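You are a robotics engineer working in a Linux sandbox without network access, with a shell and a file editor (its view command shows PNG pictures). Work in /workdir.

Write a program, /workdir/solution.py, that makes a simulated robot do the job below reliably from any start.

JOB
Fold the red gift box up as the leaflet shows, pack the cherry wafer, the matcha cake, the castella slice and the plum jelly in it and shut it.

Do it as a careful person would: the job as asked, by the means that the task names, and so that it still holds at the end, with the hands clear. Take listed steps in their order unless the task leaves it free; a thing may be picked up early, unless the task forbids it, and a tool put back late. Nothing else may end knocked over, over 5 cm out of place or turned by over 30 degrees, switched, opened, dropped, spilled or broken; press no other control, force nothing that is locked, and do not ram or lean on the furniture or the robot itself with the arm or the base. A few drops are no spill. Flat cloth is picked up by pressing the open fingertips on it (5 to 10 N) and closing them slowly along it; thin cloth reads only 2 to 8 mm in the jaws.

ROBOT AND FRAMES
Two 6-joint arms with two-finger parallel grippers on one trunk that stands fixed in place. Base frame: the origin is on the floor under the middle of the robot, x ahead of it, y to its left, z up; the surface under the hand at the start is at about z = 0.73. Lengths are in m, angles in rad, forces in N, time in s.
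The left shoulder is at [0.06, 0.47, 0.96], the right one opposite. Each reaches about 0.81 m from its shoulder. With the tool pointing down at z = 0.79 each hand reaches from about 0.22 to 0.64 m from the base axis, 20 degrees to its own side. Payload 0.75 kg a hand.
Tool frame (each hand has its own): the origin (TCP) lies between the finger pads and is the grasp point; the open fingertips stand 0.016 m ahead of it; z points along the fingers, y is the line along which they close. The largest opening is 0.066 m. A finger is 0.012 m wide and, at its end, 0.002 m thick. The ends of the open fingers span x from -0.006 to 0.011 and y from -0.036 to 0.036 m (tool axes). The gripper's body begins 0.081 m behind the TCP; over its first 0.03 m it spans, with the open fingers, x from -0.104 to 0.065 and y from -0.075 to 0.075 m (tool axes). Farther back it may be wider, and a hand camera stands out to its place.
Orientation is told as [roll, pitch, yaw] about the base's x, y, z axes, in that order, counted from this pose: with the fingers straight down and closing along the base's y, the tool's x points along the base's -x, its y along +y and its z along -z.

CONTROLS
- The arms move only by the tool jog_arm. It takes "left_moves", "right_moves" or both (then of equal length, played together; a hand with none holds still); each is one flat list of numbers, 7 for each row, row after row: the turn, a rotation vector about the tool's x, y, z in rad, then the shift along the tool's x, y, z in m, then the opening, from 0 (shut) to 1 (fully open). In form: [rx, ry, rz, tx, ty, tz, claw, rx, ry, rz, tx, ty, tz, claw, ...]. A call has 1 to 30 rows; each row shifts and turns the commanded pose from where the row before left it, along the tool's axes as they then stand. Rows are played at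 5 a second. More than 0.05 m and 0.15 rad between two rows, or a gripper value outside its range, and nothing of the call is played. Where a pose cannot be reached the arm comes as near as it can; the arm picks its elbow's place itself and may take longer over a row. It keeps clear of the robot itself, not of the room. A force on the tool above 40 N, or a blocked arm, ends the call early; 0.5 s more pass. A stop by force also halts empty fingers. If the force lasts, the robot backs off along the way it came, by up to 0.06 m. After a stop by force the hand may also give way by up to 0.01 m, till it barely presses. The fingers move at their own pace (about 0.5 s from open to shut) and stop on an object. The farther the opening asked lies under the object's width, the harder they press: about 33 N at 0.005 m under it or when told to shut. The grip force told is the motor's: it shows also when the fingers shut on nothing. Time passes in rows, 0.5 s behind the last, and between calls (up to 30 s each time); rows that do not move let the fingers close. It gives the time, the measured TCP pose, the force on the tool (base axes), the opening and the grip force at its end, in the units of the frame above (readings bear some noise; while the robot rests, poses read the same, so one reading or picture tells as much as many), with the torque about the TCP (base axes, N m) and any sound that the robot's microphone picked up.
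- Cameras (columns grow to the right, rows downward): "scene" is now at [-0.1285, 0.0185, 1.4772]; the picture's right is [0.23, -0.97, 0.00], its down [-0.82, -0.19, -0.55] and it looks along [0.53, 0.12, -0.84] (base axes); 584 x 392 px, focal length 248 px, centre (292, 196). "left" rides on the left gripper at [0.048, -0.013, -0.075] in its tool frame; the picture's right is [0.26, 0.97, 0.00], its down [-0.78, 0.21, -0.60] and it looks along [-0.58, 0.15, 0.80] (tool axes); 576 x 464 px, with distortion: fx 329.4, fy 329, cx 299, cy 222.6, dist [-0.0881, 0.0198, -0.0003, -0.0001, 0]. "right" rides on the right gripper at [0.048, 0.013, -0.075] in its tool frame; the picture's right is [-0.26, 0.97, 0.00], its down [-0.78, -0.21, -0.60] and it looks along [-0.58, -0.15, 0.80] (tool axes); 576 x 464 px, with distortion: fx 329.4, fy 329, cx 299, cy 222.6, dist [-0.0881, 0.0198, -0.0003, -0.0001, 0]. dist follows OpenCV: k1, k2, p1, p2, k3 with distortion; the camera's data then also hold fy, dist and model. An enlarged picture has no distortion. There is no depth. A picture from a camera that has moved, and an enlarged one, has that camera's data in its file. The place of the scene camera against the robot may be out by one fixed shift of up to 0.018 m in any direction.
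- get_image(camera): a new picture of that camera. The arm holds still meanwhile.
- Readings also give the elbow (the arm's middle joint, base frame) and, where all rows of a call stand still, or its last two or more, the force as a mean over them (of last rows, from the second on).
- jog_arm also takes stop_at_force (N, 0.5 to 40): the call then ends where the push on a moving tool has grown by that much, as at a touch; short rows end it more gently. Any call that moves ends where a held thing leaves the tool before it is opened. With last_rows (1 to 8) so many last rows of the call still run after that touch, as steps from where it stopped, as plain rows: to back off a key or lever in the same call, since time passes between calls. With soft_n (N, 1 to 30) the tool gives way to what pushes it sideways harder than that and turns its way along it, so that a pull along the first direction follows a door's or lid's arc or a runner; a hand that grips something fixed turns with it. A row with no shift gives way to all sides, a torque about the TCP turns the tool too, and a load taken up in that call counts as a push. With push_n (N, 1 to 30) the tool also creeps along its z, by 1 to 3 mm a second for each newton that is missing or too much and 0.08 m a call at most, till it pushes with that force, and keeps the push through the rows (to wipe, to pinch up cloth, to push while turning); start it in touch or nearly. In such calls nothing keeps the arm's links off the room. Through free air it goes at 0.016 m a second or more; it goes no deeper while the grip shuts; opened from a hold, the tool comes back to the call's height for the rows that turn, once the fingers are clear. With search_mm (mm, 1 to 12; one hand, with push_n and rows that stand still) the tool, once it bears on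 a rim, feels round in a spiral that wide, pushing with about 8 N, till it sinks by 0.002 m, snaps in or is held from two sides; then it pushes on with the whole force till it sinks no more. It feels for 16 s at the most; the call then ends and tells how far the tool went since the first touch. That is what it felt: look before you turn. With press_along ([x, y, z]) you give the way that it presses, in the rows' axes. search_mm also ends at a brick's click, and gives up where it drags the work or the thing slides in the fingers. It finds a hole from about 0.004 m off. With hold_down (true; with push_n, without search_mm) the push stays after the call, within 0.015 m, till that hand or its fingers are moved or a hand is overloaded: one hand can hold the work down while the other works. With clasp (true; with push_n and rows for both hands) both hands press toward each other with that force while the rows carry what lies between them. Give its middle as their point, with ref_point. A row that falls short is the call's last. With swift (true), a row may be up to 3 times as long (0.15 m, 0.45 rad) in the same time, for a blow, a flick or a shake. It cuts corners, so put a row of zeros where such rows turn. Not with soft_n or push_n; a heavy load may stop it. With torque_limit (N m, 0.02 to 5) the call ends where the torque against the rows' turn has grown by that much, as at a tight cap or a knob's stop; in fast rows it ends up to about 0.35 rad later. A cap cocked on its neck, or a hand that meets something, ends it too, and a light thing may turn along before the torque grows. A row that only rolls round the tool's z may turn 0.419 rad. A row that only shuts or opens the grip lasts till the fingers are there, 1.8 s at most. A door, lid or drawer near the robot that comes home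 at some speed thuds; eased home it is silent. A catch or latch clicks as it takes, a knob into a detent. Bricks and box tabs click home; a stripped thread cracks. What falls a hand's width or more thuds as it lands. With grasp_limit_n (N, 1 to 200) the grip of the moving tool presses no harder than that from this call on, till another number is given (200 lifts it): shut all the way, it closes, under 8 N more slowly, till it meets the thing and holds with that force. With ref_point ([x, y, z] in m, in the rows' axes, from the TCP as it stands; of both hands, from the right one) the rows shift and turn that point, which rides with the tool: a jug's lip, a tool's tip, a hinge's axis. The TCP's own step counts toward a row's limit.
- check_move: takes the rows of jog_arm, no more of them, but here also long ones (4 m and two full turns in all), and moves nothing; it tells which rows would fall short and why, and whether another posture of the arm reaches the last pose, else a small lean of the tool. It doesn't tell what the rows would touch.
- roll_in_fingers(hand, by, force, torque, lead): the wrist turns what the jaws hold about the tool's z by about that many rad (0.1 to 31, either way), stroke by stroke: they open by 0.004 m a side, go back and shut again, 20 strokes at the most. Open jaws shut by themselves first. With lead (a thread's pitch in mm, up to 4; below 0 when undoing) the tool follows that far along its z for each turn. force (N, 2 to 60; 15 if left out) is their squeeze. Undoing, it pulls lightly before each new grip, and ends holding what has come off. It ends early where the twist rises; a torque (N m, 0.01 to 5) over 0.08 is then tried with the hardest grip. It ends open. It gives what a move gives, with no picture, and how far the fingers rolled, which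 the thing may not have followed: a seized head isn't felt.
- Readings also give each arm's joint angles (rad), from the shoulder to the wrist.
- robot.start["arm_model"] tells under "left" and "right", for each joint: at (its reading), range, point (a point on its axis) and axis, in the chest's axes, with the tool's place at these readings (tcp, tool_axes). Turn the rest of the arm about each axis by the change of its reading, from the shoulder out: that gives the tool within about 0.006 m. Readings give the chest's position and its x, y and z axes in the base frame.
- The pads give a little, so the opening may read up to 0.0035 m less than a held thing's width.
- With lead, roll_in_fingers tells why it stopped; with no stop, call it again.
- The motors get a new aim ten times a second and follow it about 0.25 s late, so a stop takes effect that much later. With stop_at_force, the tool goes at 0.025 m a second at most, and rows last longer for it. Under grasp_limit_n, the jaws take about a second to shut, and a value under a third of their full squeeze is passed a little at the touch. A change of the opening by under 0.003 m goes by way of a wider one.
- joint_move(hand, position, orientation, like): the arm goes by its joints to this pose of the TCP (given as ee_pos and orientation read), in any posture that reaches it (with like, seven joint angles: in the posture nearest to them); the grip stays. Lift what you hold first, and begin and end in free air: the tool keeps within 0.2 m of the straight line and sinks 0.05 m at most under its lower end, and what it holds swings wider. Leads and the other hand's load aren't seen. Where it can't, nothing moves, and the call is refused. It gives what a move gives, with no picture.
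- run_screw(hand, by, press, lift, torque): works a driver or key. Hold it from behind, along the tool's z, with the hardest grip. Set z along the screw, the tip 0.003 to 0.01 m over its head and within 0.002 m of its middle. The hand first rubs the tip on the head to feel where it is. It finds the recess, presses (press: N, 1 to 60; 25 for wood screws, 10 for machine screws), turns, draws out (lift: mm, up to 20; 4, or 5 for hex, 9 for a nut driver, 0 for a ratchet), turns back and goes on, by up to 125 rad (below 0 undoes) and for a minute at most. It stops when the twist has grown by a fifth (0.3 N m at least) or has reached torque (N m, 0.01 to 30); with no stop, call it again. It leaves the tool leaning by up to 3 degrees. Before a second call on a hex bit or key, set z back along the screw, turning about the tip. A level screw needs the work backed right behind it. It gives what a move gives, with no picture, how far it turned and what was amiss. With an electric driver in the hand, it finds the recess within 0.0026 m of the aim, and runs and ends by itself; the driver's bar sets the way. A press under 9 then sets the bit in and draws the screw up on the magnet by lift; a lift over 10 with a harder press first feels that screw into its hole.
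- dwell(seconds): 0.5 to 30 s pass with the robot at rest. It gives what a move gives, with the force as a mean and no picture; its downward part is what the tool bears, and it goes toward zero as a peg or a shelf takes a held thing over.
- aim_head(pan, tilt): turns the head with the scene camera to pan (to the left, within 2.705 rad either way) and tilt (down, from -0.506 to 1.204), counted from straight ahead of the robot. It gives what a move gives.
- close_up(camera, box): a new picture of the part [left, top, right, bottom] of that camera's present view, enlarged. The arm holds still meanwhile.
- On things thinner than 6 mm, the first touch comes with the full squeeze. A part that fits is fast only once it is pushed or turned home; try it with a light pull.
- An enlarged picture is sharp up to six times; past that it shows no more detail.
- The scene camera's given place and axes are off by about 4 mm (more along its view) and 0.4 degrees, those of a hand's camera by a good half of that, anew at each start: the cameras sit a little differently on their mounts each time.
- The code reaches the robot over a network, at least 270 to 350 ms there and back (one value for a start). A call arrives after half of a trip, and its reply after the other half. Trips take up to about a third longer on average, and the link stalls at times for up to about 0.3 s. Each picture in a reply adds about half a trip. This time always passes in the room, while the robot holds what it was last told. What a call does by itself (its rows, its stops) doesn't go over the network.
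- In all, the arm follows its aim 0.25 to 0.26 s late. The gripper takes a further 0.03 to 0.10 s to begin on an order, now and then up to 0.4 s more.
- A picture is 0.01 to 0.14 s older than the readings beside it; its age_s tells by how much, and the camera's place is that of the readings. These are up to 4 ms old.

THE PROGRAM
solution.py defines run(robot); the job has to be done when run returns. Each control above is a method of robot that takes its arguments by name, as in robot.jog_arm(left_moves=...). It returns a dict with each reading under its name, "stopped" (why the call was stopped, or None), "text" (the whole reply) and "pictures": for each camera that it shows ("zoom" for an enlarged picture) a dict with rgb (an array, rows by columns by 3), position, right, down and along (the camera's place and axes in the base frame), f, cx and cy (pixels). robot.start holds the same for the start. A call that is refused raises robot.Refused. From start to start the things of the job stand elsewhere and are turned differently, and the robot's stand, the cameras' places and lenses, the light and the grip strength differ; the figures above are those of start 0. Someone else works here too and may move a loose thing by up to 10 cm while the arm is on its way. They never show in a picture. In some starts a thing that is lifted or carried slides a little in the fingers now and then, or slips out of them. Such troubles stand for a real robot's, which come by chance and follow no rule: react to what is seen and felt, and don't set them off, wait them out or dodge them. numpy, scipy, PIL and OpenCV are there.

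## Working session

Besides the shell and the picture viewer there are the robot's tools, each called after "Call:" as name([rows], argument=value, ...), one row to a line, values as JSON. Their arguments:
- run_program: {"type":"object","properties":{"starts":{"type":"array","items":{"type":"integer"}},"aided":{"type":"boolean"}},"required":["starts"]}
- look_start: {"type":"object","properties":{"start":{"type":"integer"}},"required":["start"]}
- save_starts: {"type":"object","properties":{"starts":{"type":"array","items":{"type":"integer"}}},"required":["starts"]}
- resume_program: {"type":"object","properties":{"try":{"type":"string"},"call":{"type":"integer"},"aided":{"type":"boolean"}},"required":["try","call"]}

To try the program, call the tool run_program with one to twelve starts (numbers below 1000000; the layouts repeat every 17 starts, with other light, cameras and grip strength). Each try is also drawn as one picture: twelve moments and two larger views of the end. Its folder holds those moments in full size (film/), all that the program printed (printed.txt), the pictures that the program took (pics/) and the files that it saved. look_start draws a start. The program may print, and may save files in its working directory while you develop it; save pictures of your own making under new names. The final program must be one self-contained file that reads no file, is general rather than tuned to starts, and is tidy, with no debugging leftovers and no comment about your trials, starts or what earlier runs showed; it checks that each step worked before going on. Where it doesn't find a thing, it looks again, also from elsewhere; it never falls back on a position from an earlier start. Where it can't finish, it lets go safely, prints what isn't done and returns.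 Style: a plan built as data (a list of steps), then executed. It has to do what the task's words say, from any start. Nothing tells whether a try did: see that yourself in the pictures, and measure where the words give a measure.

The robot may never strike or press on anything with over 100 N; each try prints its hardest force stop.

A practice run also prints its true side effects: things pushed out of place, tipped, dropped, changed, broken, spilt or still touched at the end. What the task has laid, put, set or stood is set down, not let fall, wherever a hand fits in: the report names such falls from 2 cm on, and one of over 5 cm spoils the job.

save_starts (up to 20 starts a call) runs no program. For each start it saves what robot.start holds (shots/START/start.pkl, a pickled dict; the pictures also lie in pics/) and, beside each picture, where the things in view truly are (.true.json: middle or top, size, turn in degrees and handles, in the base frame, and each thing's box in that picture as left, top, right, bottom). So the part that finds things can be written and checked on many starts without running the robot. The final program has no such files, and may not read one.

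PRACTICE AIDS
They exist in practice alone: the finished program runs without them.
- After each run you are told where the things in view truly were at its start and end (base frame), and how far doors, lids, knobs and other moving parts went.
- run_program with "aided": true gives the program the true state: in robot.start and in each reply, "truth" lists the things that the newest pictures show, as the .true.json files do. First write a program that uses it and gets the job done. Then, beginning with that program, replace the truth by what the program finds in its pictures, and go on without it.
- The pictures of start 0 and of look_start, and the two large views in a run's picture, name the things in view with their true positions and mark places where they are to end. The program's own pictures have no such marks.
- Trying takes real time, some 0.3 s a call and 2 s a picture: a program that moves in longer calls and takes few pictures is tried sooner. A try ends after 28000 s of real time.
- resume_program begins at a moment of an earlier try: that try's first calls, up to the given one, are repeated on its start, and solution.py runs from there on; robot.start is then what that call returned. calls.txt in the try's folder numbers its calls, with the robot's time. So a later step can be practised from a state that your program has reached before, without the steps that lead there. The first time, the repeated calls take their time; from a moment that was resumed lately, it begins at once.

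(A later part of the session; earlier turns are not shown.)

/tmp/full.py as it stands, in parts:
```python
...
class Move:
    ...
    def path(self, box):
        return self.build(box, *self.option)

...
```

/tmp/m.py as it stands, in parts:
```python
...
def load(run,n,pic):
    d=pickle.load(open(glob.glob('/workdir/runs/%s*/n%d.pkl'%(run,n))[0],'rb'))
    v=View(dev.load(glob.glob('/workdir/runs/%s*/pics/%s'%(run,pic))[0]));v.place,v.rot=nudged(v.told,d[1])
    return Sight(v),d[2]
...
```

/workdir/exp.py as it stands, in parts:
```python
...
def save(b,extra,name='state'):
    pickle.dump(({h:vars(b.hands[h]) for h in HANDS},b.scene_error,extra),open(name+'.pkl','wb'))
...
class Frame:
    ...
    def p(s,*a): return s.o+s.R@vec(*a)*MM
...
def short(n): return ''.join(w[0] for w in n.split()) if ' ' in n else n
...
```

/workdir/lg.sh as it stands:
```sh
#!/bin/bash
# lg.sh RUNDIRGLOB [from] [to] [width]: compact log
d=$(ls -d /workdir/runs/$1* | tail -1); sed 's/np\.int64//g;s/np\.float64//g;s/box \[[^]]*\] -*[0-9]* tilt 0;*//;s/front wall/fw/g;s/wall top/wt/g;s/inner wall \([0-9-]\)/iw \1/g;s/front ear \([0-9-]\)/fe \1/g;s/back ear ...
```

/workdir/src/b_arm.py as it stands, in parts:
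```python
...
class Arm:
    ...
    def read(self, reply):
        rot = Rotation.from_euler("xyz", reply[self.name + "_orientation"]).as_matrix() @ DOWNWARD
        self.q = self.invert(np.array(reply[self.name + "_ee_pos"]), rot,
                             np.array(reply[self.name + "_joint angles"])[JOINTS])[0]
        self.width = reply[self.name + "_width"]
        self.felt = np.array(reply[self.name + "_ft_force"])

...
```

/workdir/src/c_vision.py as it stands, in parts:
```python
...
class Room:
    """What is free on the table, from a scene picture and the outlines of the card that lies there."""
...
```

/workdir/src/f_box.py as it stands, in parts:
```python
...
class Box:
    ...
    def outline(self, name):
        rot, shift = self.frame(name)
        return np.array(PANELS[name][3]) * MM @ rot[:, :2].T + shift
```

```bash
cd /workdir; cat > /tmp/th.py <<'E'
import sys,re;sys.path.insert(0,'/workdir')
from exp import *
for g in sys.argv[1].split(','):
  for d in sorted(glob.glob('/workdir/runs/%s'%g)):
    L=open(d+'/log.txt').read();st=[(int(b),a) for a,b in re.findall(r'== (.*?) \d+ #(\d+)',L)]
    print(d[-11:]);last=None
    for k in sorted(int(p.split('/v')[1][:-4]) for p in glob.glob(d+'/v*.pkl')):
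        t=pickle.load(open(d+'/v%d.pkl'%k,'rb'))[3];s=' '.join('%s %.1f'%(short(a),b) for a,b in t.angles.items() if short(a) in sys.argv[2:])
        cur=np.array([b for a,b in t.angles.items() if short(a) in sys.argv[2:]])
        if last is None or np.abs(cur-last).max()>1.5: print('  ',k,[a for n,a in st if n<k][-1:],s);last=cur
E
python3 /tmp/th.py 079_start18,079_start26,079_start19,079_start25 nbe fbe ns fs | grep -v 'loosen\|side up'
```

```text
079_start18
   40 [] ns 0.0 nbe 0.0 fs 0.0 fbe 0.0
   135 ['crease the near side'] ns 93.0 nbe -33.5 fs 61.7 fbe -1.2
   161 ['crease the far side'] ns 81.6 nbe -34.0 fs 93.4 fbe -35.8
   202 ['fold the far front ear in'] ns 81.5 nbe -33.6 fs 91.8 fbe -35.8
   227 ['fold the near back ear in'] ns 80.6 nbe 86.2 fs 91.8 fbe -35.8
   252 ['fold the far back ear in'] ns 80.7 nbe 86.1 fs 91.9 fbe 85.8
   271 ['stand the front wall up'] ns 80.7 nbe 86.0 fs 91.9 fbe 80.3
   303 ['roll the inner wall over'] ns 90.3 nbe 81.7 fs 90.3 fbe 80.3
   519 ['raise the back wall'] ns 90.1 nbe 86.2 fs 90.4 fbe 86.3
079_start26
   40 [] ns 0.0 nbe 0.0 fs 0.0 fbe 0.0
   166 ['crease the near side'] ns 91.2 nbe -28.4 fs 62.0 fbe 0.8
   191 ['crease the far side'] ns 78.8 nbe -25.9 fs 92.0 fbe -31.3
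   226 ['fold the far front ear in'] ns 78.8 nbe -23.6 fs 91.8 fbe -31.2
   242 ['fold the far front ear in'] ns 79.1 nbe -23.6 fs 90.0 fbe -31.2
   258 ['fold the near back ear in'] ns 79.4 nbe 86.1 fs 90.0 fbe -31.1
   283 ['fold the far back ear in'] ns 79.4 nbe 86.1 fs 88.8 fbe 85.6
   311 ['roll the inner wall over'] ns 79.4 nbe 86.0 fs 87.1 fbe 85.6
   337 ['roll the inner wall over'] ns 90.3 nbe 79.7 fs 90.4 fbe 85.5
   408 ['stand the far wing up'] ns 90.3 nbe 79.7 fs 88.6 fbe 85.4
   569 ['raise the back wall'] ns 88.7 nbe 86.3 fs 88.9 fbe 86.2
079_start19
   40 [] ns 0.0 nbe 0.0 fs 0.0 fbe 0.0
   143 ['crease the near side'] ns 93.4 nbe -36.0 fs 62.3 fbe -0.8
   167 ['crease the far side'] ns 84.1 nbe -36.4 fs 93.1 fbe -34.3
   192 ['fold the near front ear in'] ns 82.2 nbe -35.9 fs 93.0 fbe -34.3
   233 ['fold the near back ear in'] ns 83.1 nbe 86.1 fs 91.9 fbe -34.2
   258 ['fold the far back ear in'] ns 83.1 nbe 86.0 fs 91.3 fbe 86.2
   286 ['roll the inner wall over'] ns 83.2 nbe 85.8 fs 89.4 fbe 86.2
   317 ['roll the inner wall over'] ns 90.0 nbe 78.7 fs 90.2 fbe 86.0
   432 ['crease the far wing'] ns 91.6 nbe 85.6 fs 89.8 fbe 85.8
   573 ['shut the lid'] ns 90.2 nbe 89.4 fs 90.6 fbe 89.5
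079_start25
   40 [] ns 0.0 nbe 0.0 fs 0.0 fbe 0.0
   141 ['crease the near side'] ns 92.4 nbe -34.0 fs 59.2 fbe -1.4
   175 ['crease the far side'] ns 80.2 nbe -29.7 fs 88.1 fbe -15.8
   216 ['fold the far front ear in'] ns 80.4 nbe -29.5 fs 86.0 fbe -15.7
   241 ['fold the near back ear in'] ns 82.1 nbe 85.8 fs 86.0 fbe -15.7
   266 ['fold the far back ear in'] ns 82.1 nbe 85.7 fs 88.7 fbe 86.9
   285 ['stand the front wall up'] ns 82.1 nbe 85.5 fs 87.8 fbe 83.0
   325 ['roll the inner wall over'] ns 88.8 nbe 85.5 fs 88.8 fbe 83.0
   572 ['raise the back wall'] ns 88.7 nbe 86.4 fs 89.0 fbe 87.1
   596 ['shut the lid'] ns 89.7 nbe 89.7 fs 89.7 fbe 89.6
```

```bash
cd /workdir; ./lg.sh 079_start29 1 48 200; echo; ./lg.sh 079_start24 1 130 130 | grep -n 'place\|slide\|drag\|staged\|==\|FAULT' | cut -c1-130; ./lg.sh 079_start21 92 104 150; ./lg.sh 079_start26 22 38 150
```

```text
calib [ 0.4508 -0.0106 0.1805] scene [ 0.1 -3.8 -3. -9.4 -2.1 -0.2] chi 36.704648441267885 190 shots [7, 7]
LOC [452. -11. 10.] mis 0.001 err [-0. 0. 0.] 
== loosen the near side 77 #40 
 place 31.8 -> 1.0 [ 0.38 -0.02 -25.002]
 drag 0.0 [(0, -150, 8, 0), (-50, 150, 8, -60)]
LOC [419. -15. -10.] mis 0.001 err [-1. -0.1 -0.2] 
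 place 12.8 -> 0.8 [ 0.38 -0.02 -25.002]
 drag 0.0 [(50, -150, 8, 0), (0, 220, 8, 0)]
LOC [401. -30. -19.] mis 0.002 err [-1. -0.1 -0.3] 
 place 2.5 -> 0.7 [ 0.38 -0.02 -25.002]
 drag 0.0 [(50, -150, 22, 0), (-50, 220, 8, -60)]
LOC [383. -15. -24.] mis 0.002 err [-1.2 0.5 -0.2] 
 staged 0.9 [(-50, 1), (-116, -35, 22, -90), (40, 1, -40)]
heaved 217 #83 r lag [-38. 5.4 -7.7] w65.9 box [0.388, -0.016, 0.735] -23 tilt 2; Lside 1.7 
down 222 #84 r lag [ 0.9 0.6 -2.3] w65.9 box [0.388, -0.016, 0.734] -23 tilt 2; Lside 1.7 
LOC [382. -14. -24.] mis 0.002 err [-1.9 -0.2 0. ] *ns 4+0
Could not yet loosen the near side: the pictures don't show it done.
== loosen the near side 237 #91 
 place 0.9 -> 0.7 [ 0.38 -0.02 -25.002]
 staged 0.9 [(-50, 1), (-116, -35, 22, -90), (40, 1, -40)]
heaved 271 #98 r lag [-11.4 -0.3 -0.3] w66.0 box [0.352, -0.001, 0.809] -26 tilt 55; Lside 53.3; Rside 10.8; Lfe 1.6; back wall 16.9 
down 276 #99 r lag [-0.2 1.1 -2. ] w65.9 box [0.386, -0.015, 0.753] -24 tilt 14; Lside 13.5; Lfe 1.7; fw 1.6; back wall 4.2 
LOC [383. -17. -25.] mis 0.002 err [-0.6 -0.6 0. ] iw -0+5 *ns 22-4
== stand the near side up 291 #106 
 staged 0.3 [(40, 1, -40), (60, -10, 22, 30)]
scoop 312 #111 l lag [-2.9 -2.3 3.6] w2.0 Lside 47.6; back wall 2.7 
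free 334 #118 l lag [-0.2 1. -0.8] w35.1 Lside 62.7 
LOC [385. -20. -25.] mis 0.002 err [-2.8 0.5 -0.1] iw -0+4 *ns 63+1
== stand the far side up 338 #121 
 place 1.3 -> 0.9 [ 0.36 -0. -30.002]
 staged 1.3 [('near side', 50, -1, 30), (-55, 1, 40)]
tipped 363 #127 l lag [ 0.4 -0.1 -1.4] w2.0 box [0.389, -0.017, 0.746] -25 tilt 7; back wall 5.2 
scoop 370 #130 r lag [0.1 3.2 0.4] w1.9 box [0.388, -0.019, 0.733] -24 tilt 1; Rside 45.6; back wall 2.8 
free 396 #138 r lag [1.3 2.4 0.5] w34.7 Rside 61.7; back wall 2.2; Lside 62.2 
LOC [385. -21. -25.] mis 0.002 err [-1.4 -0.2 -0.2] *fs 62+2
== crease the near side 404 #142 
 staged 0.5 [('left', 50, 1, -30), ((50.0), -70, 8, 30)]
FAULT row 28 (row 28: joint 4 at its end (1 is at the shoulder); short by 0.004 m and 0.052 rad)
LOC [385. -22. -25.] mis 0.002 err [-1.6 -0.1 -0.2] *ns 62+1 *nfe 1-7 *nbe -1+1
Could not yet crease the near side: a move ended early (left hand out of reach, approached as far as the arm can).
== crease the near side 447 #155 
 staged 0.5 [('left', 50, 1, -30), ((50.0), -70, 8, 30)]
FAULT row 28 (row 28: joint 4 at its end (1 is at the shoulder); short by 0.007 m and 0.105 rad)
LOC [385. -22. -25.] mis 0.002 err [-1.6 0.3 -0.1] *ns 62+1 *nfe 1-7 *nbe -1+1
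Could not yet crease the near side: a move ended early (left hand out of reach, approached as far as the arm can).
== crease the near side 492 #168 
 staged 0.5 [('left', 50, 1, -30), ((50.0), -70, 8, 30)]
FAULT row 28 (row 28: joint 4 at its end (1 is at the shoulder); short by 0.004 m and 0.052 rad)

3:== loosen the near side 74 #40 
4: place 19.8 -> 0.4 [ 0.4 -0.1 -35.003]
5: drag 0.016754855814859325 [(0, -100, 8, 0), (-50, 150, 22, -60)]
7: place 1.0 -> 0.2 [ 0.4 -0.1 -35.003]
8: drag 0.0016633433212401559 [(0, -100, 22, 0), (-50, 150, 36, -60)]
10: staged 0.2 [(-25, 1), (-116, -10, 22, -90), (40, -1, 40)]
15:== loosen the near side 205 #79 
16: staged 0.2 [(-25, 1), (-116, -10, 22, -90), (40, -1, 40)]
20:== stand the near side up 256 #94 
21: staged 0.1 [(40, -1, 40), (60, -10, 8, 0)]
25:== stand the far side up 305 #109 
26: staged 0.2 [('near side', 50, -1, -15), (-55, 1, 20)]
31:== crease the near side 361 #128 Lside 62.7; Rside 60.3 
32: place 3.7 -> 0.5 [ 0.44 -0.1 20.001]
33: slide ('near side', -40, 1, -15, 'left') 0.0
35: staged 0.2 [('right', 50, -1, 30), ((50.0), -45, 22, 60)]
45:== crease the far side 449 #162 Rfe -10.6 
46: place 9.5 -> 0.3 [ 0.36 -0.14 -5. ]
47: slide ('near side', 40, 1, -15, 'left') 0.0
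49: staged 0.1 [('left', -50, -1, 0), ((-50.0), 45, 36, -30)]
59:== fold the near front ear in 537 #195 Lside 93.3 
60: place 8.8 -> 0.2 [ 0.44 -0.12 -15.001]
61: slide ('far side', -40, -1, -15, 'left') 0.0
63: staged 0.1 [(1,), (0, 170, 22, -30)]
67:== fold the far front ear in 616 #221 Rfe 85.3; Lfe -36; Rside 69.8; Lside 91.7 
68: staged 0.1 [(-1,), (0, 170, 22, -30)]
72:== fold the near back ear in 667 #237 Rfe 85.2; Lfe 85.6; Rside 69.8 
73: place 1.5 -> 0.1 [ 0.4 -0.12 -25.002]
74: slide ('near side', -40, 1, -15, 'left') 0.0
76: staged 0.0 [(1,), (0, -160, 36, 0)]
80:== fold the far back ear in 745 #262 Lfe 85.6; Lside 90.1 
81: place 42.5 -> 5.7 [ 0.34 -0.06 5. ]
82: slide ('far side', -40, -1, -15, 'left') 0.0
84: place 7.6 -> 6.1 [ 0.34 -0.06 5. ]
85: slide ('far side', 0, 1, 15, 'left') 0.0
87: place 7.9 -> 4.1 [ 0.34 -0.04 5. ]
88: slide ('far side', -40, -1, -15, 'left') 0.0
90: staged 3.6 [(1,), (0, -160, 8, 0)]
94:== stand the fw up 870 #305 
95: staged 0.0 [('far side', 50, 1, -30), (-40, 1, -20)]
100:== roll the inner wall over 920 #324 iw 8.2; wt 1.6; fw 45.7 
101: place 1.1 -> 2.2 [ 0.34 -0.04 5. ]
102: staged 1.1 [(25, 1, -30), (-65, 10, 30, -1)]
103:FAULT stopped in row 28 (left hand): the held thing left the tool; the commanded pose is now the measured one
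112:== roll the inner wall over 992 #354 wt 39.4; iw 70.8; Rfe 85.7 
113: place 1.3 -> 2.4 [ 0.34 -0.04 5. ]
114: staged 1.3 [(25, 1, -30), (-65, 10, 30, -1)]
121:== stand the near wing up 1056 #379 wt 79.7; iw 99.3 
122: staged 54.1 [('far side', 0, 1, 30), (-20, -1, 0)]
124:FAULT row 1 (row 1: the arm would meet the robot's body; short by 0.033 m and 0.017 rad)
127:== stand the near wing up 1092 #393 wt 79.7; iw 99.3 
128: place 54.1 -> 50.0 [ 0.34 -0.04 5. ]
129: slide ('far side', -40, -1, -15, 'left') 0.0
fold 907 #297 l lag [ 2.3 3.6 -1.1] w1.7 Rbe 147.6; Lfe 85.7 
free 914 #300 l lag [2.2 1.1 2.3] w34.8 Lfe 85.7 
LOC [378. 60. -10.] mis 0.002 err [-1.2 -0.2 -0.1] *fbe 86-1
== stand the fw up 923 #305 Lbe 85.4 
 staged 0.2 [('far side', 50, -1, 30), (40, 1, 40)]
FAULT row 14 (row 14: the arm can't take that pose from this posture; short by 0.004 m and 0.017 rad)
LOC [378. 59. -10.] mis 0.002 err [-0.4 0.2 0.2] *fw -0+1
Could not yet stand the fw up: a move ended early (right hand out of reach, approached as far as the arm can).
== stand the fw up 956 #317 Lbe 85.4 
 staged 0.2 [('far side', 50, -1, 30), (40, 1, 40)]
tipped 976 #322 l lag [0.4 0.1 1.8] w1.5 box [0.378, 0.061, 0.74] -9 tilt 5; back wall 3.9; Lbe 85.4; Lfe 85.7 
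scoop 984 #325 r lag [-2.5 -1.5 -3.3] w1.9 box [0.379, 0.059, 0.733] -9 tilt 1; iw 23.9; wt 11; fw 12.5; Lfe 85.6; Lbe 85.3 
front 992 #327 r lag [-1.4 -1.2 0.5] w1.9 iw 8.8; fw 82.6; Rfe 89.4; Lbe 85.3 
scoop 280 #99 r lag [ 1. -1.4 2.2] w2.0 box [0.368, 0.0, 0.734] -144 tilt 2; Lside 1.7; Rside 44.4 
free 303 #106 r lag [-1.2 0.4 0.6] w34.8 Rside 61.9 
LOC [368. 3. -35.] mis 0.002 err [ 2.1 -1.6 0.4] *ns 62-3 nbe -0+4
== stand the far side up 307 #109 
 staged 0.3 [('near side', 50, -1, 30), (-55, 1, 20)]
tipped 326 #114 r lag [-1.8 1.8 -0. ] w1.8 box [0.366, -0.004, 0.746] -144 tilt 7; back wall 4.8 
scoop 334 #117 l lag [ 0.7 -0.2 0.8] w7.6 box [0.366, -0.002, 0.737] -144 tilt 3; Rside 62.2; Lside 27.1 
FAULT row 7 (row 7: the arm can't take that pose from this posture; short by 0.01 m and 0.052 rad)
LOC [364. 4. -36.] mis 0.002 err [ 1.5 -1.1 0.3] *fs 24-8 ffe 0-7
Could not yet stand the far side up: a move ended early (right hand out of reach, approached as far as the arm can).
== stand the far side up 359 #129 Rside 59.8 
 staged 0.2 [('near side', 50, -1, 30), (-30, 1, 20)]
tipped 379 #134 r lag [-1.5 1. -1.6] w1.7 box [0.363, -0.006, 0.746] -143 tilt 7; Lside 23.5; back wall 4.9 
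scoop 386 #137 l lag [-1.8 1.5 1.4] w1.8 box [0.365, -0.004, 0.735] -144 tilt 1; Lside 45.5 
free 414 #145 l lag [-0.2 0.6 0.6] w35.0 Lside 62.1 
LOC [366. -0. -36.] mis 0.001 err [ 0.6 -1.1 0.3] *fs 62+2 ffe 0+1
== crease the near side 417 #148 
```

```bash
cd /workdir; cat src/f_sight.py; sed -n '/^class Room/,/^def /p' src/c_vision.py
```

```text
from f_box import *  # DEV
# --------------------------------------------- finding the part-folded box

UTMOST = 104                                    # degrees: no crease rests farther bent than this
SHADES = 24                                     # kinds of pixel: so many shades of red, then these three
GREEN, CREAM, ELSE = SHADES, SHADES + 1, SHADES + 2
BARE, CUT = len(PANELS), len(PANELS) + 1        # parts of a drawing: each panel's face, then these two
SHADING = 0.5 * np.minimum(np.abs(np.subtract.outer(*[np.arange(SHADES)] * 2)) / 4, 1)
PLAIN = np.clip(np.arange(SHADES) / 6 - 0.6, 0.1, 1)    # the darkest reds may be the card's shadow on the table
MISMATCH = np.array([[0.0] * SHADES + [1.0, 1.4, 0.3]] * len(PANELS)
                    + [[*PLAIN, 0.0, 1.1, 0.3], [0.6] * SHADES + [1.0, 0.0, 0.25]])


def cut_edges(name):
    """Which edges of a panel's outline are cut, not creased."""
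    outline = np.array(PANELS[name][3])
    middles = (outline + np.roll(outline, -1, 0)) / 2
    creases = [(point, out) for other, (parent, point, out, _) in PANELS.items() if parent and name in (other, parent)]
    return np.all([np.abs((middles - point) @ out) > 2 for point, out in creases], 0)


CUTS = [cut_edges(name) for name in PANELS]


def table_green(view):
    """Mask of what has the table's green."""
    tint = np.log((view.smooth[..., 1] + 8) / (view.smooth[..., 0] + 8))
    light = view.smooth[..., 1]
    bright = (light > 0.6 * np.percentile(light, 90)) & ~view.card()
    if not bright.any():
        return bright
    return (tint > 0.45 * np.median(tint[bright])) & (light > 0.42 * np.median(light[bright]))


class Sight:
    """Fits a box to a picture by drawing it and counting the pixels that don't suit their part of the drawing."""

    def __init__(self, view):
        self.view = view
        green, yellow = table_green(view) & ~sweet_mask(view, "matcha cake"), view.smooth[..., :2].sum(2)
        cream = yellow > 1.06 * cv2.morphologyEx(yellow, cv2.MORPH_OPEN, np.ones((9, 9)))
        shade = np.clip(np.log(view.smooth[..., 0] / 255 + 1e-3) / 0.09 + SHADES, 0, SHADES - 1)
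        self.kinds = np.select([view.card(), green, cream & (yellow > 0.55 * np.percentile(yellow, 90))],
                               [shade, GREEN, CREAM], ELSE).astype(np.uint8)

    def back_to_front(self, corners, normals):
        """An order of the panels in which none hides a later one."""
        heights = np.stack([(outline @ normals.T).T[:, [0] * (8 - len(outline)) + list(range(len(outline)))]
                            for outline in corners], 1)
        heights -= np.diagonal(heights[..., 0])[:, None, None]
        over = (heights.min(2) > -2.5 * MM) | (heights.max(2) < 2.5 * MM).T
        waits, order = (over & ~over.T).astype(int), []
        for _ in corners:
            order.append(np.argmin(waits.sum(0)))
            waits[order[-1]] = 0
            waits[order[-1], order[-1]] = 99
        return order

    def draw(self, box):
        drawing = np.full(self.kinds.shape, BARE, np.uint8)
        corners = [box.outline(name) for name in PANELS]
        normals = np.array([box.frame(name)[0][:, 2] for name in PANELS])
        normals *= np.sign(((self.view.place - [outline[0] for outline in corners]) * normals).sum(1))[:, None]
        for k in self.back_to_front(corners, normals):
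            slab = corners[k] + normals[k] * vec(1, -1)[:, None, None] * CARD / 2
            face, back = np.round((self.view.project(slab) - 0.5) * 16).astype(np.int32)
            cv2.fillConvexPoly(drawing, cv2.convexHull(np.vstack([face, back])), int(k), 8, 4)
            for a in np.flatnonzero(CUTS[k]) - len(face):
                cv2.fillConvexPoly(drawing, np.array([face[a], face[a + 1], back[a + 1], back[a]]), CUT, 8, 4)
            cv2.fillConvexPoly(drawing, face, int(k), 8, 4)
        return drawing

    def counts(self, box):
        return cv2.calcHist([self.draw(box), self.kinds], [0, 1], None, MISMATCH.shape,
                            [0, MISMATCH.shape[0], 0, MISMATCH.shape[1]])

    def cost(self, box):
        counts = self.counts(box)
        return (counts * MISMATCH).sum() + (counts[:BARE, :SHADES] @ SHADING).min(1).sum()

    def misfit(self, box):
        """The share of the box's pixels that show the table, or card just beside it."""
        drawn = (self.draw(box) != BARE).astype(np.uint8)
        beside = cv2.dilate(drawn, np.ones((15, 15))) > drawn
        wrong = ((drawn > 0) & (self.kinds == GREEN)).sum() + (beside & (self.kinds > 6) & (self.kinds < SHADES)).sum()
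        return wrong / drawn.sum() if drawn.any() else 1.0

    def search(self, box, spread):
        """The box shifted, and turned by up to so many degrees, to where its outline covers the red best."""
        def small(mask):
            return cv2.resize(mask.astype(np.float32), None, fx=0.5, fy=0.5, interpolation=cv2.INTER_AREA)

        red, middle, best = small(self.kinds < SHADES), box.point(0, 60), (0.0, box)
        red = cv2.copyMakeBorder(red, *[40] * 4, cv2.BORDER_CONSTANT)
        for angle in np.radians(np.arange(-spread, spread + 1, 4)):
            turned = box.at(box.place + (0, 0, angle))
            turned = turned.moved(middle - turned.point(0, 60))
            shape = small(self.draw(turned) != BARE)
            shape = (2 * shape - cv2.dilate(shape, np.ones((7, 7)))) / max(shape.sum(), 1)
            x, y, w, h = cv2.boundingRect((shape != 0).astype(np.uint8))
            if w:
                _, score, _, at = cv2.minMaxLoc(cv2.matchTemplate(red, shape[y:y + h, x:x + w], cv2.TM_CCORR))
                if score > best[0]:
                    pixel = self.view.project(middle) + 2 * (vec(*at) - (x, y) - 40)
                    best = (score, turned.moved(self.view.on_level(pixel, TABLE) - middle))
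        return best[1]

    def scan(self, box, names):
        """The box where it lies, with some creases at the angles that suit the picture best."""
        return min((box.bent(dict(zip(names, angles))) for angles in product(range(0, 91, 15), repeat=len(names))),
                   key=self.cost)

    def edge_shifts(self, box, other):
        """How far, in pixels, points on the cut edges move across these edges from one drawing to another."""
        shifts = []
        for name, cut in zip(PANELS, CUTS):
            ends, moved = (self.view.project(each.outline(name)) for each in (box, other))
            along, move = np.roll(ends, -1, 0) - ends, moved - ends
            across = along[:, ::-1] * (1, -1) / np.sqrt(np.linalg.norm(along, axis=1, keepdims=True) + 1e-9)
            shifts += [((move + s * (np.roll(move, -1, 0) - move)) * across).sum(1)[cut] for s in (0.2, 0.8)]
        return np.concatenate(shifts)

    def fit(self, box, loose, scanned=()):
        """The box's place and the angles of the loose creases; the scanned ones may be at any angle."""
        first = np.r_[box.place, [box.angles[name] for name in loose]]
        trust = np.array([0.0] * 3 + [1.5 if name in scanned else 5.0 for name in loose])
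        units = np.r_[MM, MM, 0.006, [2.0] * len(loose)]

        def made(x):
            return Box(box.side, x[:3], {**box.angles, **dict(zip(loose, x[3:]))})

        def cost(x):
            return self.cost(made(x)) + trust @ np.abs(x - first) + 1e3 * np.maximum(x[3:] - UTMOST, 0).sum()

        def descend(x, steps, sizes):
            least = cost(x)
            for size, step in product(sizes, steps):
                for move in (size * step, -size * step):
                    while (less := cost(x + move)) < least:
                        x, least = x + move, less
            return x

        def coupled(x, count):
            """Steps of one of the first so many values each, which the others make up for as well as they can."""
            jac = np.stack([self.edge_shifts(made(x), made(x + step)) for step in np.diag(units)[:count]], 1)
            spread = np.linalg.inv(jac.T @ jac + np.diag(1 + 20 * trust[:count]))
            return np.pad(spread / np.diag(spread)[:, None], ((0, 0), (0, len(x) - count))) * units

        def sweep(x, names, reach):
            for name in names:
                k, least = 3 + loose.index(name), -45 if "ear" in name.split() else 0
                angles = np.arange(max(x[k] - reach, least), min(x[k] + reach, UTMOST), 2)
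                x = min([x] + [np.r_[x[:k], a, x[k + 1:]] for a in angles], key=cost)
            return x

        def refine(x, sizes):
            return descend(x, [*coupled(x, len(x)), *np.diag(units)], sizes)

        sides = [name for name in ("near side", "far side") if name in loose and box.angles[name] > 10]
        x = descend(first, [*coupled(first, 3), *np.diag(units)[:3]], (4, 2, 1))
        for _ in range(2):
            x = refine(sweep(sweep(x, scanned, 150), sides, 24), (2, 1))
        kick = np.r_[3 * MM * np.cos(x[2]), 3 * MM * np.sin(x[2]), np.zeros(len(x) - 2)]
        x = min([x] + [refine(sweep(x + s * kick, sides, 10), (1,)) for s in (1, -1) if sides], key=cost)
        return made(refine(x, (0.5,)))
class Room:
    """What is free on the table, from a scene picture and the outlines of the card that lies there."""

    CELL = 5 * MM
    CORNER = vec(0.1, -0.75)
    LOW = 0.03                      # height of the trays with the sweets on them

    def __init__(self, view, outlines):
        xs, ys = (low + self.CELL * np.arange(n) for low, n in zip(self.CORNER, (160, 300)))
        x, y = np.meshgrid(xs, ys, indexing="ij")
        pixels = view.project(np.stack([x, y, np.full(x.shape, TABLE)], -1))
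        rgb = np.stack([view.sample(view.smooth[..., k], pixels, 0.0) for k in range(3)], -1)
        card = (view.sample(view.card().astype(np.float32), pixels, 0.0) * (x < 0.62) > 0.5).astype(np.uint8)
        for outline in outlines:
            seen = view.on_level(view.project(outline), TABLE)[:, :2]
            cv2.fillPoly(card, [np.round((seen - self.CORNER) / self.CELL).astype(np.int32)[:, ::-1]], 1)
        card = cv2.dilate(card, np.ones((5, 5))) > 0
        around = (cv2.dilate(card.astype(np.uint8), np.ones((15, 15))) > 0) & ~card
        light = rgb.sum(-1)
        hue = (rgb[..., 1] - rgb[..., ::2].mean(-1)) / (light + 1)
        bare = np.abs(hue / np.median(hue[around]) - 1) < 0.5
        bare &= (light > 0.5 * np.median(light[around])) & (light < 1.35 * np.median(light[around]))
        rows = (bare | card)[:, np.abs(ys) < 0.25].mean(1) > 0.6
        self.front = xs[np.argmax(rows & np.roll(rows, -8))]
        top = (bare & (rgb[..., 1] > 1.08 * rgb[..., 0]) & (x > self.front)).astype(np.uint8)
        top = cv2.morphologyEx(top, cv2.MORPH_OPEN, np.ones((7, 7)))
        self.outline = cv2.convexHull(np.float32(np.argwhere(top | card) * self.CELL + self.CORNER))
        things = cv2.morphologyEx((~bare & ~card & (x > self.front + 0.01)).astype(np.uint8), cv2.MORPH_OPEN,
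                                  np.ones((3, 3)))
        self.to_any, self.to_tall = (self.CELL * cv2.distanceTransform(1 - mask, cv2.DIST_L2, 5)
                                     for mask in (things, things * (x > 0.62)))

    def gap(self, points, radius=0.0):
        """How far balls at these points stay from the things on the table."""
        cells = np.clip((points[..., :2] - self.CORNER) / self.CELL + 0.5, 0, np.subtract(self.to_any.shape, 1))
        at = tuple(np.moveaxis(cells.astype(int), -1, 0))
        over = np.maximum(points[..., 2] - TABLE - self.LOW, 0)
        return np.minimum(np.hypot(self.to_any[at], over), self.to_tall[at]) - radius


# -------------------------------------------------------------- the sweets

# Width and length (mm); hues (degrees) and saturations of the wrapper; the side of the box that it goes to, and its u.
Sweet = namedtuple("Sweet", "width length hues saturations hand u")
Find = namedtuple("Find", "score foot yaw")
SWEETS = {
    "cherry wafer": Sweet(52, 52, (-60, 12), (0.0, 0.48), "left", -35),
    "matcha cake": Sweet(40, 60, (72, 122), (0.3, 1.0), "right", -35),
    "castella slice": Sweet(38, 62, (38, 70), (0.12, 1.0), "left", 36),
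    "plum jelly": Sweet(46, 46, (245, 302), (0.15, 1.0), "right", 36),
}
FOOT = TABLE + 4 * MM       # height of a tray's bottom
TALL = 19 * MM              # height of a sweet


def sweet_mask(view, name):
```

View /workdir/runs/079_start24/film.png

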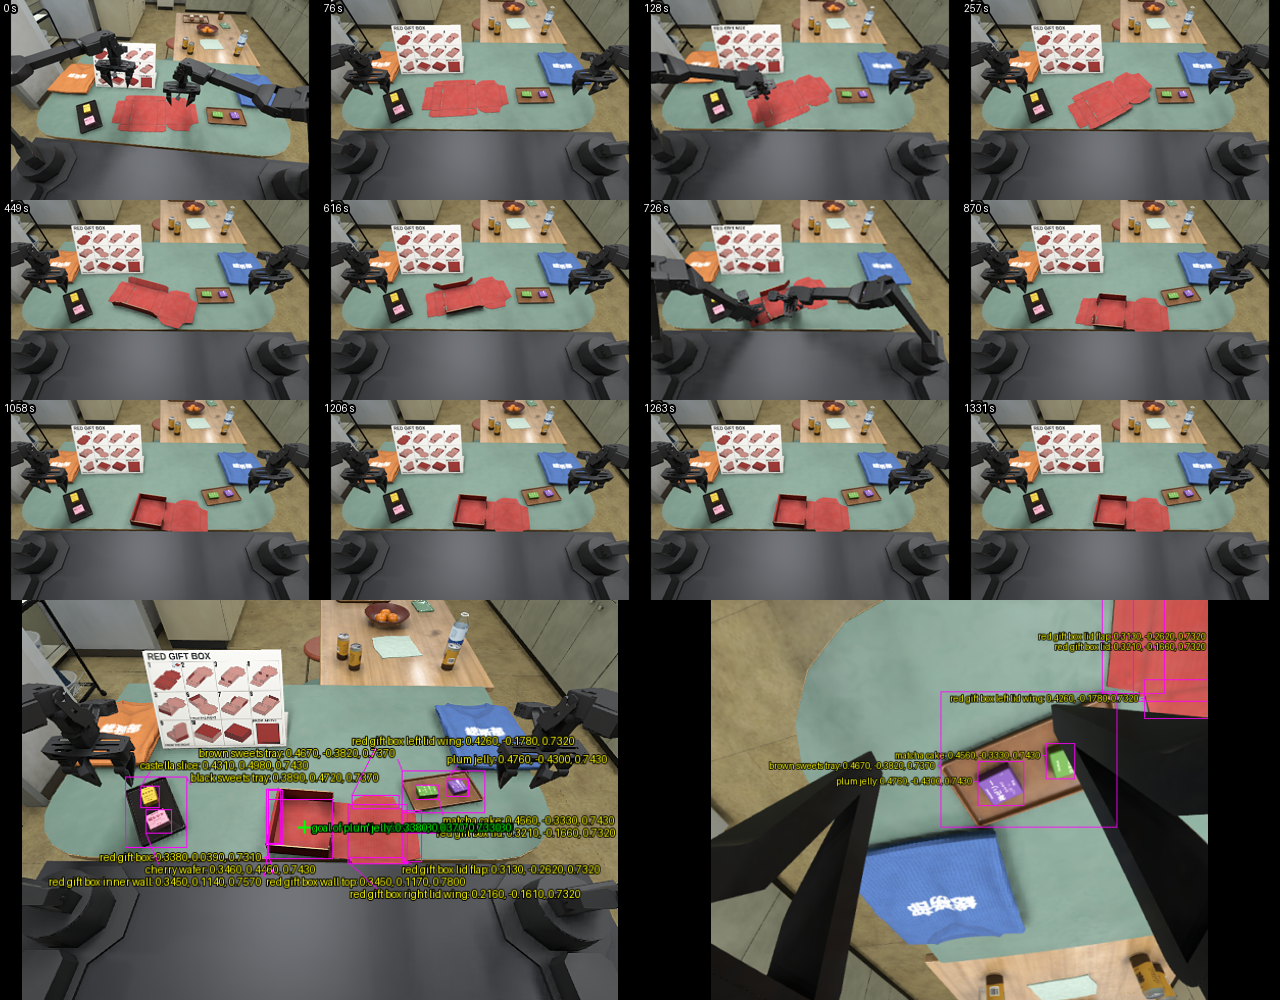

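```bash
cd /workdir; cat > /tmp/rm.py <<'E'
import sys,re;sys.path.insert(0,'/workdir')
from exp import *
from PIL import Image
ims=[]
for a in sys.argv[1:]:
    d,n=a.split('/');p=glob.glob('/workdir/runs/%s'%d)[0]
    ns=sorted(int(q.split('/n')[-1][:-4]) for q in glob.glob(p+'/n*.pkl'));n=min(ns,key=lambda k:abs(k-int(n)))
    D=pickle.load(open(p+'/n%d.pkl'%n,'rb'));box,room=D[2],D[4]
    im=np.zeros((160,300,3),np.uint8);im[...,1]=np.clip(room.to_any*3000,0,160);im[room.to_any==0]=(255,255,255)
    for nme in PANELS: cv2.polylines(im,[np.round((box.outline(nme)[:,:2]-Room.CORNER)/Room.CELL).astype(np.int32)[:,::-1]],True,(255,0,0))
    ims.append(cv2.resize(im[::-1,::-1],None,fx=2,fy=2,interpolation=0));print(a,n,room.front)
while len(ims)%2: ims.append(ims[0]*0)
Image.fromarray(np.vstack([np.hstack(ims[k:k+2]) for k in range(0,len(ims),2)])).save('/workdir/pics/s.png')
E
python3 /tmp/rm.py 079_start24/40 079_start24/195 079_start24/262 079_start24/379 079_start20/40 079_start20/300; ls runs/079_start24/pics | grep scene.png | tr '\n' ' '
```

```text
079_start24/40 40 0.24000000000000002
079_start24/195 195 0.245
079_start24/262 262 0.24000000000000002
079_start24/379 379 0.23500000000000001
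079_start20/40 40 0.24000000000000002
079_start20/300 298 0.24000000000000002
000_scene.png 005_scene.png 047_scene.png 049_scene.png 066_scene.png 081_scene.png 100_scene.png 118_scene.png 135_scene.png 157_scene.png 167_scene.png 194_scene.png 204_scene.png 230_scene.png 239_scene.png 257_scene.png 274_scene.png 283_scene.png 300_scene.png 309_scene.png 318_scene.png 327_scene.png 344_scene.png 364_scene.png 395_scene.png 421_scene.png 435_scene.png 444_scene.png 456_scene.png 465_scene.png 477_scene.png 486_scene.png 498_scene.png 510_scene.png 522_scene.png 
```

View /workdir/pics/s.png

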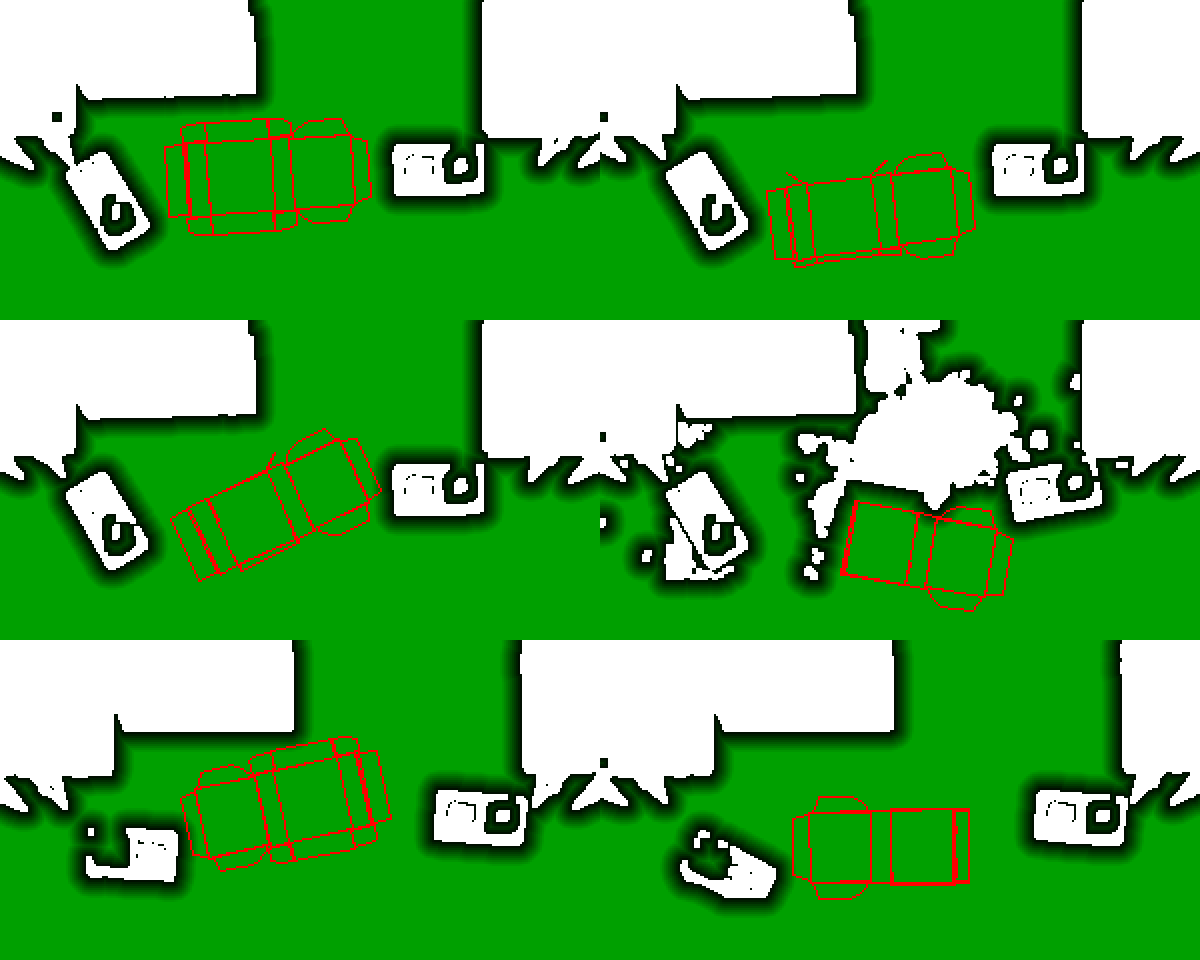

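```bash
cd /workdir; ./lg.sh 079_start20 1 40 130 | grep  'place\|slide\|drag\|staged\|==\|FAULT\|LOC' | cut -c1-100; ./lg.sh 079_start28 150 170 170; ls runs/079_start28/pics | grep png | tail -32 | tr '\n' ' '; python3 /tmp/rm.py 079_start20/40 079_start20/80 079_start20/130 079_start20/160 079_start20/190 079_start20/230
```

```text
LOC [497. -35. 12.] mis 0.001 err [-0. 0. 0.] 
== loosen the near side 72 #40 
 place 43.5 -> 0.4 [ 0.4 -0.06 -30.002]
 drag 0.0 [(-50, -150, 8, 0), (-50, 150, 8, -60)]
LOC [433. -61. -18.] mis 0.002 err [-0.5 -0.3 -0.1] 
 place 3.6 -> 0.2 [ 0.4 -0.06 -30.002]
 drag 0.0 [(-50, -150, 8, 0), (-50, 150, 8, -60)]
LOC [407. -68. -26.] mis 0.002 err [-0.1 -0.8 0. ] 
 staged 0.2 [(-50, 1), (-116, -35, 22, -90), (40, -1, 40)]
LOC [406. -65. -27.] mis 0.002 err [-0.8 -0.5 0.1] *ns 6-1
== loosen the near side 202 #79 
 staged 0.2 [(-50, 1), (-116, -35, 22, -90), (40, -1, 40)]
LOC [404. -66. -28.] mis 0.002 err [-0. -1.4 0.3] *ns 21-4 fs 6-1
== stand the near side up 253 #94 
 staged 0.1 [(40, -1, 40), (60, -10, 8, 60)]
LOC [402. -69. -28.] mis 0.001 err [-2.8 0. 0.1] *ns 62+2 nbe -2-0
== stand the far side up 302 #109 
 staged 0.4 [('near side', 50, -1, -15), (-55, -1, -20)]
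LOC [400. -71. -28.] mis 0.002 err [-2.7 0.5 0. ] *fs 60-4
== crease the near side 360 #128 Rside 59.5 
 place 1.4 -> 0.2 [ 0.38 -0. -35.003]
 slide ('far side', -40, 1, 30, 'right') 0.0
LOC [380. 1. -35.] mis 0.002 err [-1.7 0.3 0.1] 
 staged 0.1 [('left', 50, -1, 30), ((50.0), -70, 8, 60)]
leg 1306 #461 r lag [-1.7 -2.5 -0.4] w39.6 back wall 2; iw 89.1; wt 90 
LOC [368. -58. 6.] mis 0.003 err [-0.2 0.2 0. ] 
 packed? matcha cake 0.7 [0. 1. 1.]
== pack the castella slice 1314 #466 lid flap 52.2; wt 90; Lwing 97.8; iw 89.1 
 staged 0.0 [(0, 0)]
 sweet castella slice (0, 0, 0) 0.1 0.91 0.96 [-1. -3. 0.] -1
grip 1335 #481 l lag [-2.3 -0.8 1.4] w36.5 lid flap 52.2; wt 90; iw 89.1 
leg 1339 #482 l lag [-2.4 -0.5 1.7] w36.5 wt 90; iw 89.1; back wall 2; Lwing 97.8 
leg 1341 #483 l lag [-3.3 -1. 2.1] w36.5 iw 89.1; wt 90; back wall 2; Lwing 97.8 
LOC [368. -59. 6.] mis 0.004 err [-0.6 -0.1 0. ] 
 packed? castella slice 0.6 [ 13. -37. 1.]
Could not yet pack the castella slice: the pictures don't show it done.
== pack the castella slice 1350 #488 wt 90; Lwing 97.8; iw 89.1 
 staged 0.0 [(0, 0)]
 sweet castella slice (0, 180, 0) 1.9 0.6 0.74 [-20. 3. 0.] 65
 sweet castella slice (0, 180, 0) 1.8 0.74 0.76 [-6. 1. 0.] 10
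nudged 1377 #505 l lag [-0.7 1.4 6.3] w11.8 wt 90.1; iw 89 
LOC [372. -59. 6.] mis 0.004 err [-0.4 0. 0.1] 
 packed? castella slice 0.28 [ 21. -18. 1.]
Could not yet pack the castella slice: the castella slice lay so that the jaws could not take it.
== pack the castella slice 1386 #511 wt 90.1; iw 89 
566_zoom.png 567_zoom.png 568_scene.png 569_zoom.png 570_zoom.png 572_left.png 574_left.png 577_right.png 579_right.png 581_scene.png 582_zoom.png 583_zoom.png 584_scene.png 585_zoom.png 586_zoom.png 588_left.png 590_left.png 593_right.png 595_right.png 597_scene.png 598_zoom.png 599_zoom.png 600_scene.png 601_zoom.png 602_zoom.png 604_left.png 606_left.png 609_right.png 611_right.png 613_scene.png 614_zoom.png 615_zoom.png 079_start20/40 40 0.24000000000000002
079_start20/80 79 0.24000000000000002
079_start20/130 128 0.24000000000000002
079_start20/160 161 0.24000000000000002
079_start20/190 196 0.24000000000000002
079_start20/230 231 0.24000000000000002
```

View /workdir/pics/s.png

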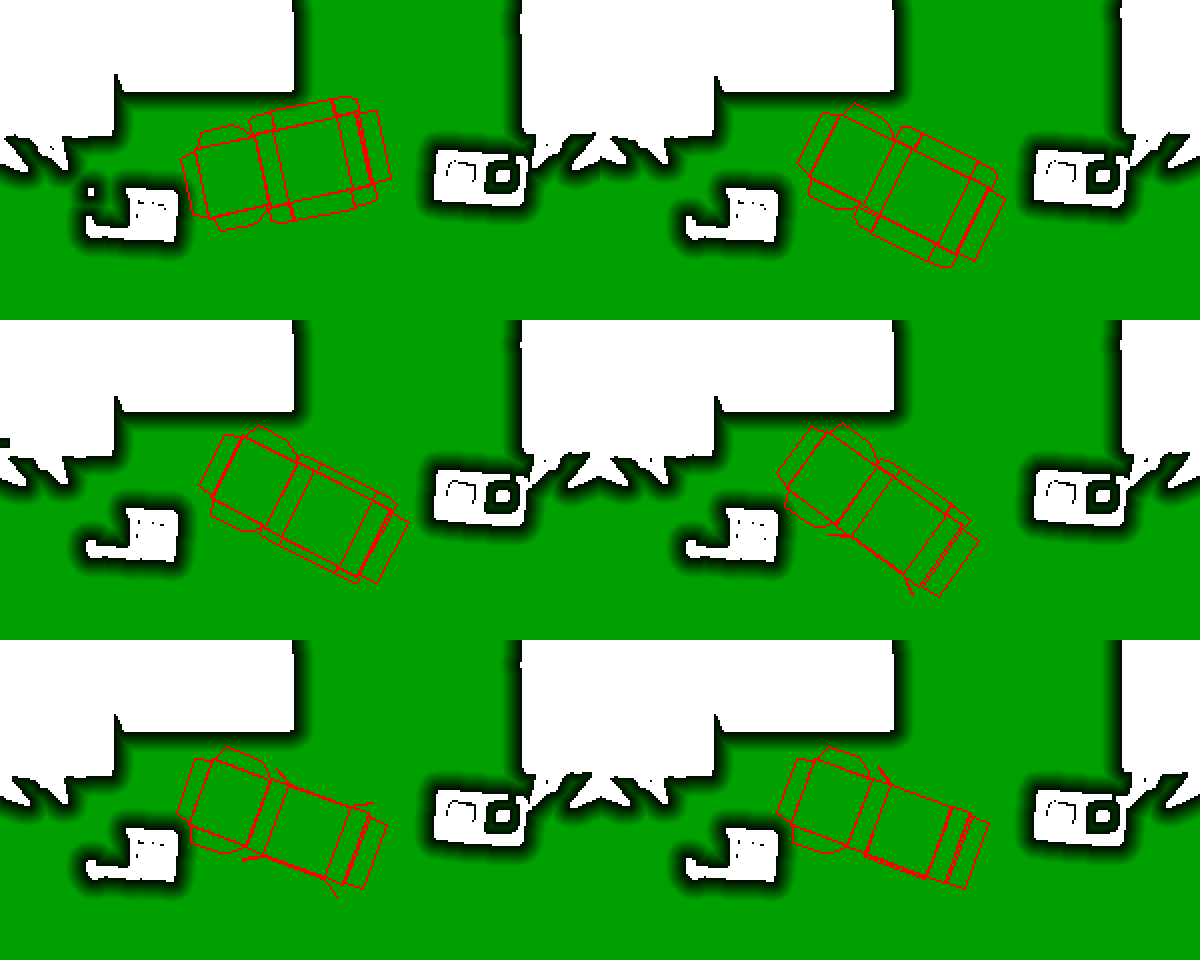

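```bash
cd /workdir; ls runs/079_start28/pics | grep png | awk -F_ '$1>495 && $1<560' | tr '\n' ' '; cat dev.py | head -20; sed -n '/^def sweet_mask/,$p' src/c_vision.py
```

```text
504_scene.png 505_zoom.png 506_zoom.png 507_scene.png 508_zoom.png 509_zoom.png 510_zoom.png 512_zoom.png 514_left.png 526_scene.png 527_zoom.png 528_zoom.png 529_scene.png 530_zoom.png 531_zoom.png 532_zoom.png 534_zoom.png 536_left.png 538_left.png 549_scene.png 550_zoom.png 551_zoom.png 552_scene.png 553_zoom.png 554_zoom.png 556_left.png 558_left.png import json,numpy as np,cv2
from PIL import Image
def load(path):
    c=json.load(open(path.replace('.png','.json')))
    c={k:(np.array(v) if isinstance(v,list) else v) for k,v in c.items()}
    c['rgb']=np.array(Image.open(path).convert('RGB'))
    return c
def proj(c,X):
    d=np.asarray(X)-c['position']
    z=d@c['along'];x=d@c['right']/z;y=d@c['down']/z
    if 'dist' in c:
        k1,k2,p1,p2,k3=c['dist'];r2=x*x+y*y;s=1+k1*r2+k2*r2*r2+k3*r2**3
        x,y=x*s+2*p1*x*y+p2*(r2+2*x*x),y*s+p1*(r2+2*y*y)+2*p2*x*y
    return np.stack([c['cx']+c['f']*x,c['cy']+c.get('fy',c['f'])*y],-1)
def rect(c,o,yaw,ur,vr,z,s=3):
    v=np.arange(vr[1],vr[0],-1/s)/1000;u=np.arange(ur[1],ur[0],-1/s)/1000
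    V,U=np.meshgrid(v,u)
    X=np.stack([o[0]+U*np.cos(yaw)-V*np.sin(yaw),o[1]+U*np.sin(yaw)+V*np.cos(yaw),0*U+z],-1)
    p=(proj(c,X)-0.5).astype(np.float32)
    return cv2.remap(c['rgb'],p[...,0],p[...,1],cv2.INTER_CUBIC)
def sweet_mask(view, name):
    """Mask of what has a sweet's colour; a pale one may look white in bright light."""
    hue, saturation, light = np.moveaxis(cv2.cvtColor(view.smooth / 255, cv2.COLOR_RGB2HSV), 2, 0)
    (first, last), (pale, deep) = SWEETS[name].hues, SWEETS[name].saturations
    mask = ((hue - first) % 360 < last - first) & (saturation > pale) & (saturation < deep)
    mask &= light > np.where(saturation > 0.28, 0.24, 0.7)
    return mask | (pale == 0) & (saturation < 0.1) & (light > 0.9)


def from_above(view, name, xs, ys):
    """A sweet's mask on a grid at the height of its top."""
    x, y = np.meshgrid(xs, ys)
    pixels = view.project(np.stack([x, y, np.full(x.shape, FOOT + TALL)], -1))
    return view.sample(sweet_mask(view, name).astype(np.float32), pixels, 0.0)


def sweet_guesses(view, name, table):
    """Points within the table's outline where a picture shows a blob of a sweet's colour and size."""
    xs, ys = np.arange(0.18, 0.74, 4 * MM), np.arange(-0.74, 0.74, 4 * MM)
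    seen = from_above(view, name, xs, ys)
    blob = cv2.GaussianBlur(seen, (0, 0), 3) - 1.5 * cv2.blur(seen, (29, 29))
    peaks = np.argwhere((blob >= cv2.dilate(blob, np.ones((15, 15)))) & (blob > 0.15))
    points = [vec(xs[column], ys[row], FOOT) for row, column in sorted(peaks, key=lambda at: -blob[tuple(at)])]
    return [p for p in points if p[0] < 0.63 and cv2.pointPolygonTest(table, tuple(p[:2]), True) > 0.02][:3]


def spot_sweet(view, name, near):
    """How well a picture shows a sweet within 45 mm of a point (1 at best), and the sweet's foot and turn."""
    offsets, top = np.arange(-100, 101) * MM, vec(near[0], near[1], FOOT + TALL)
    seen = cv2.morphologyEx(from_above(view, name, top[0] + offsets, top[1] + offsets), cv2.MORPH_CLOSE,
                            np.ones((7, 7)))

    def match(yaw):
        corners = laid((0, 0, yaw), vec((1, 1), (1, -1), (-1, -1), (-1, 1)) * SWEETS[name][:2] * MM / 2, 0.0)
        corners = np.vstack([corners, view.on_level(view.project(top + corners - TALL * UP), top[2]) - top])
        hull = cv2.convexHull(np.round((corners[:, :2] / MM + 55) * 16).astype(np.int32))
        shape = cv2.fillConvexPoly(np.zeros((111, 111), np.float32), hull, 1.0, 8, 4)
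        shape = (2 * shape - cv2.dilate(shape, np.ones((17, 17)))) / shape.sum()
        _, score, _, at = cv2.minMaxLoc(cv2.matchTemplate(seen, shape, cv2.TM_CCORR))
        return Find(score, top + (vec(*at, 0) - (45, 45, 0)) * MM - TALL * UP, yaw)

    rough = best_find(map(match, np.radians(np.arange(0, 180, 6))))
    return best_find(map(match, rough.yaw + np.radians(np.arange(-4, 5))))


def best_find(finds):
    return max(finds, key=lambda find: find.score, default=Find(0.0, None, None))
```

```bash
cd /workdir; P=runs/079_start28/pics; python3 dev.py 3 0.75 $P/510_zoom.png $P/514_left.png $P/527_zoom.png $P/528_zoom.png $P/536_left.png $P/550_zoom.png; sed -n 478,486p runs/079_start28/calls.txt | cut -c1-220
```

```text
478 1330.3 s jog_arm
479 1331.4 s jog_arm
480 1332.4 s jog_arm
481 1335.1 s jog_arm
482 1339.2 s jog_arm
483 1341.2 s jog_arm
484 1344.7 s jog_arm
485 1349.5 s jog_arm
486 1349.8 s get_image
```

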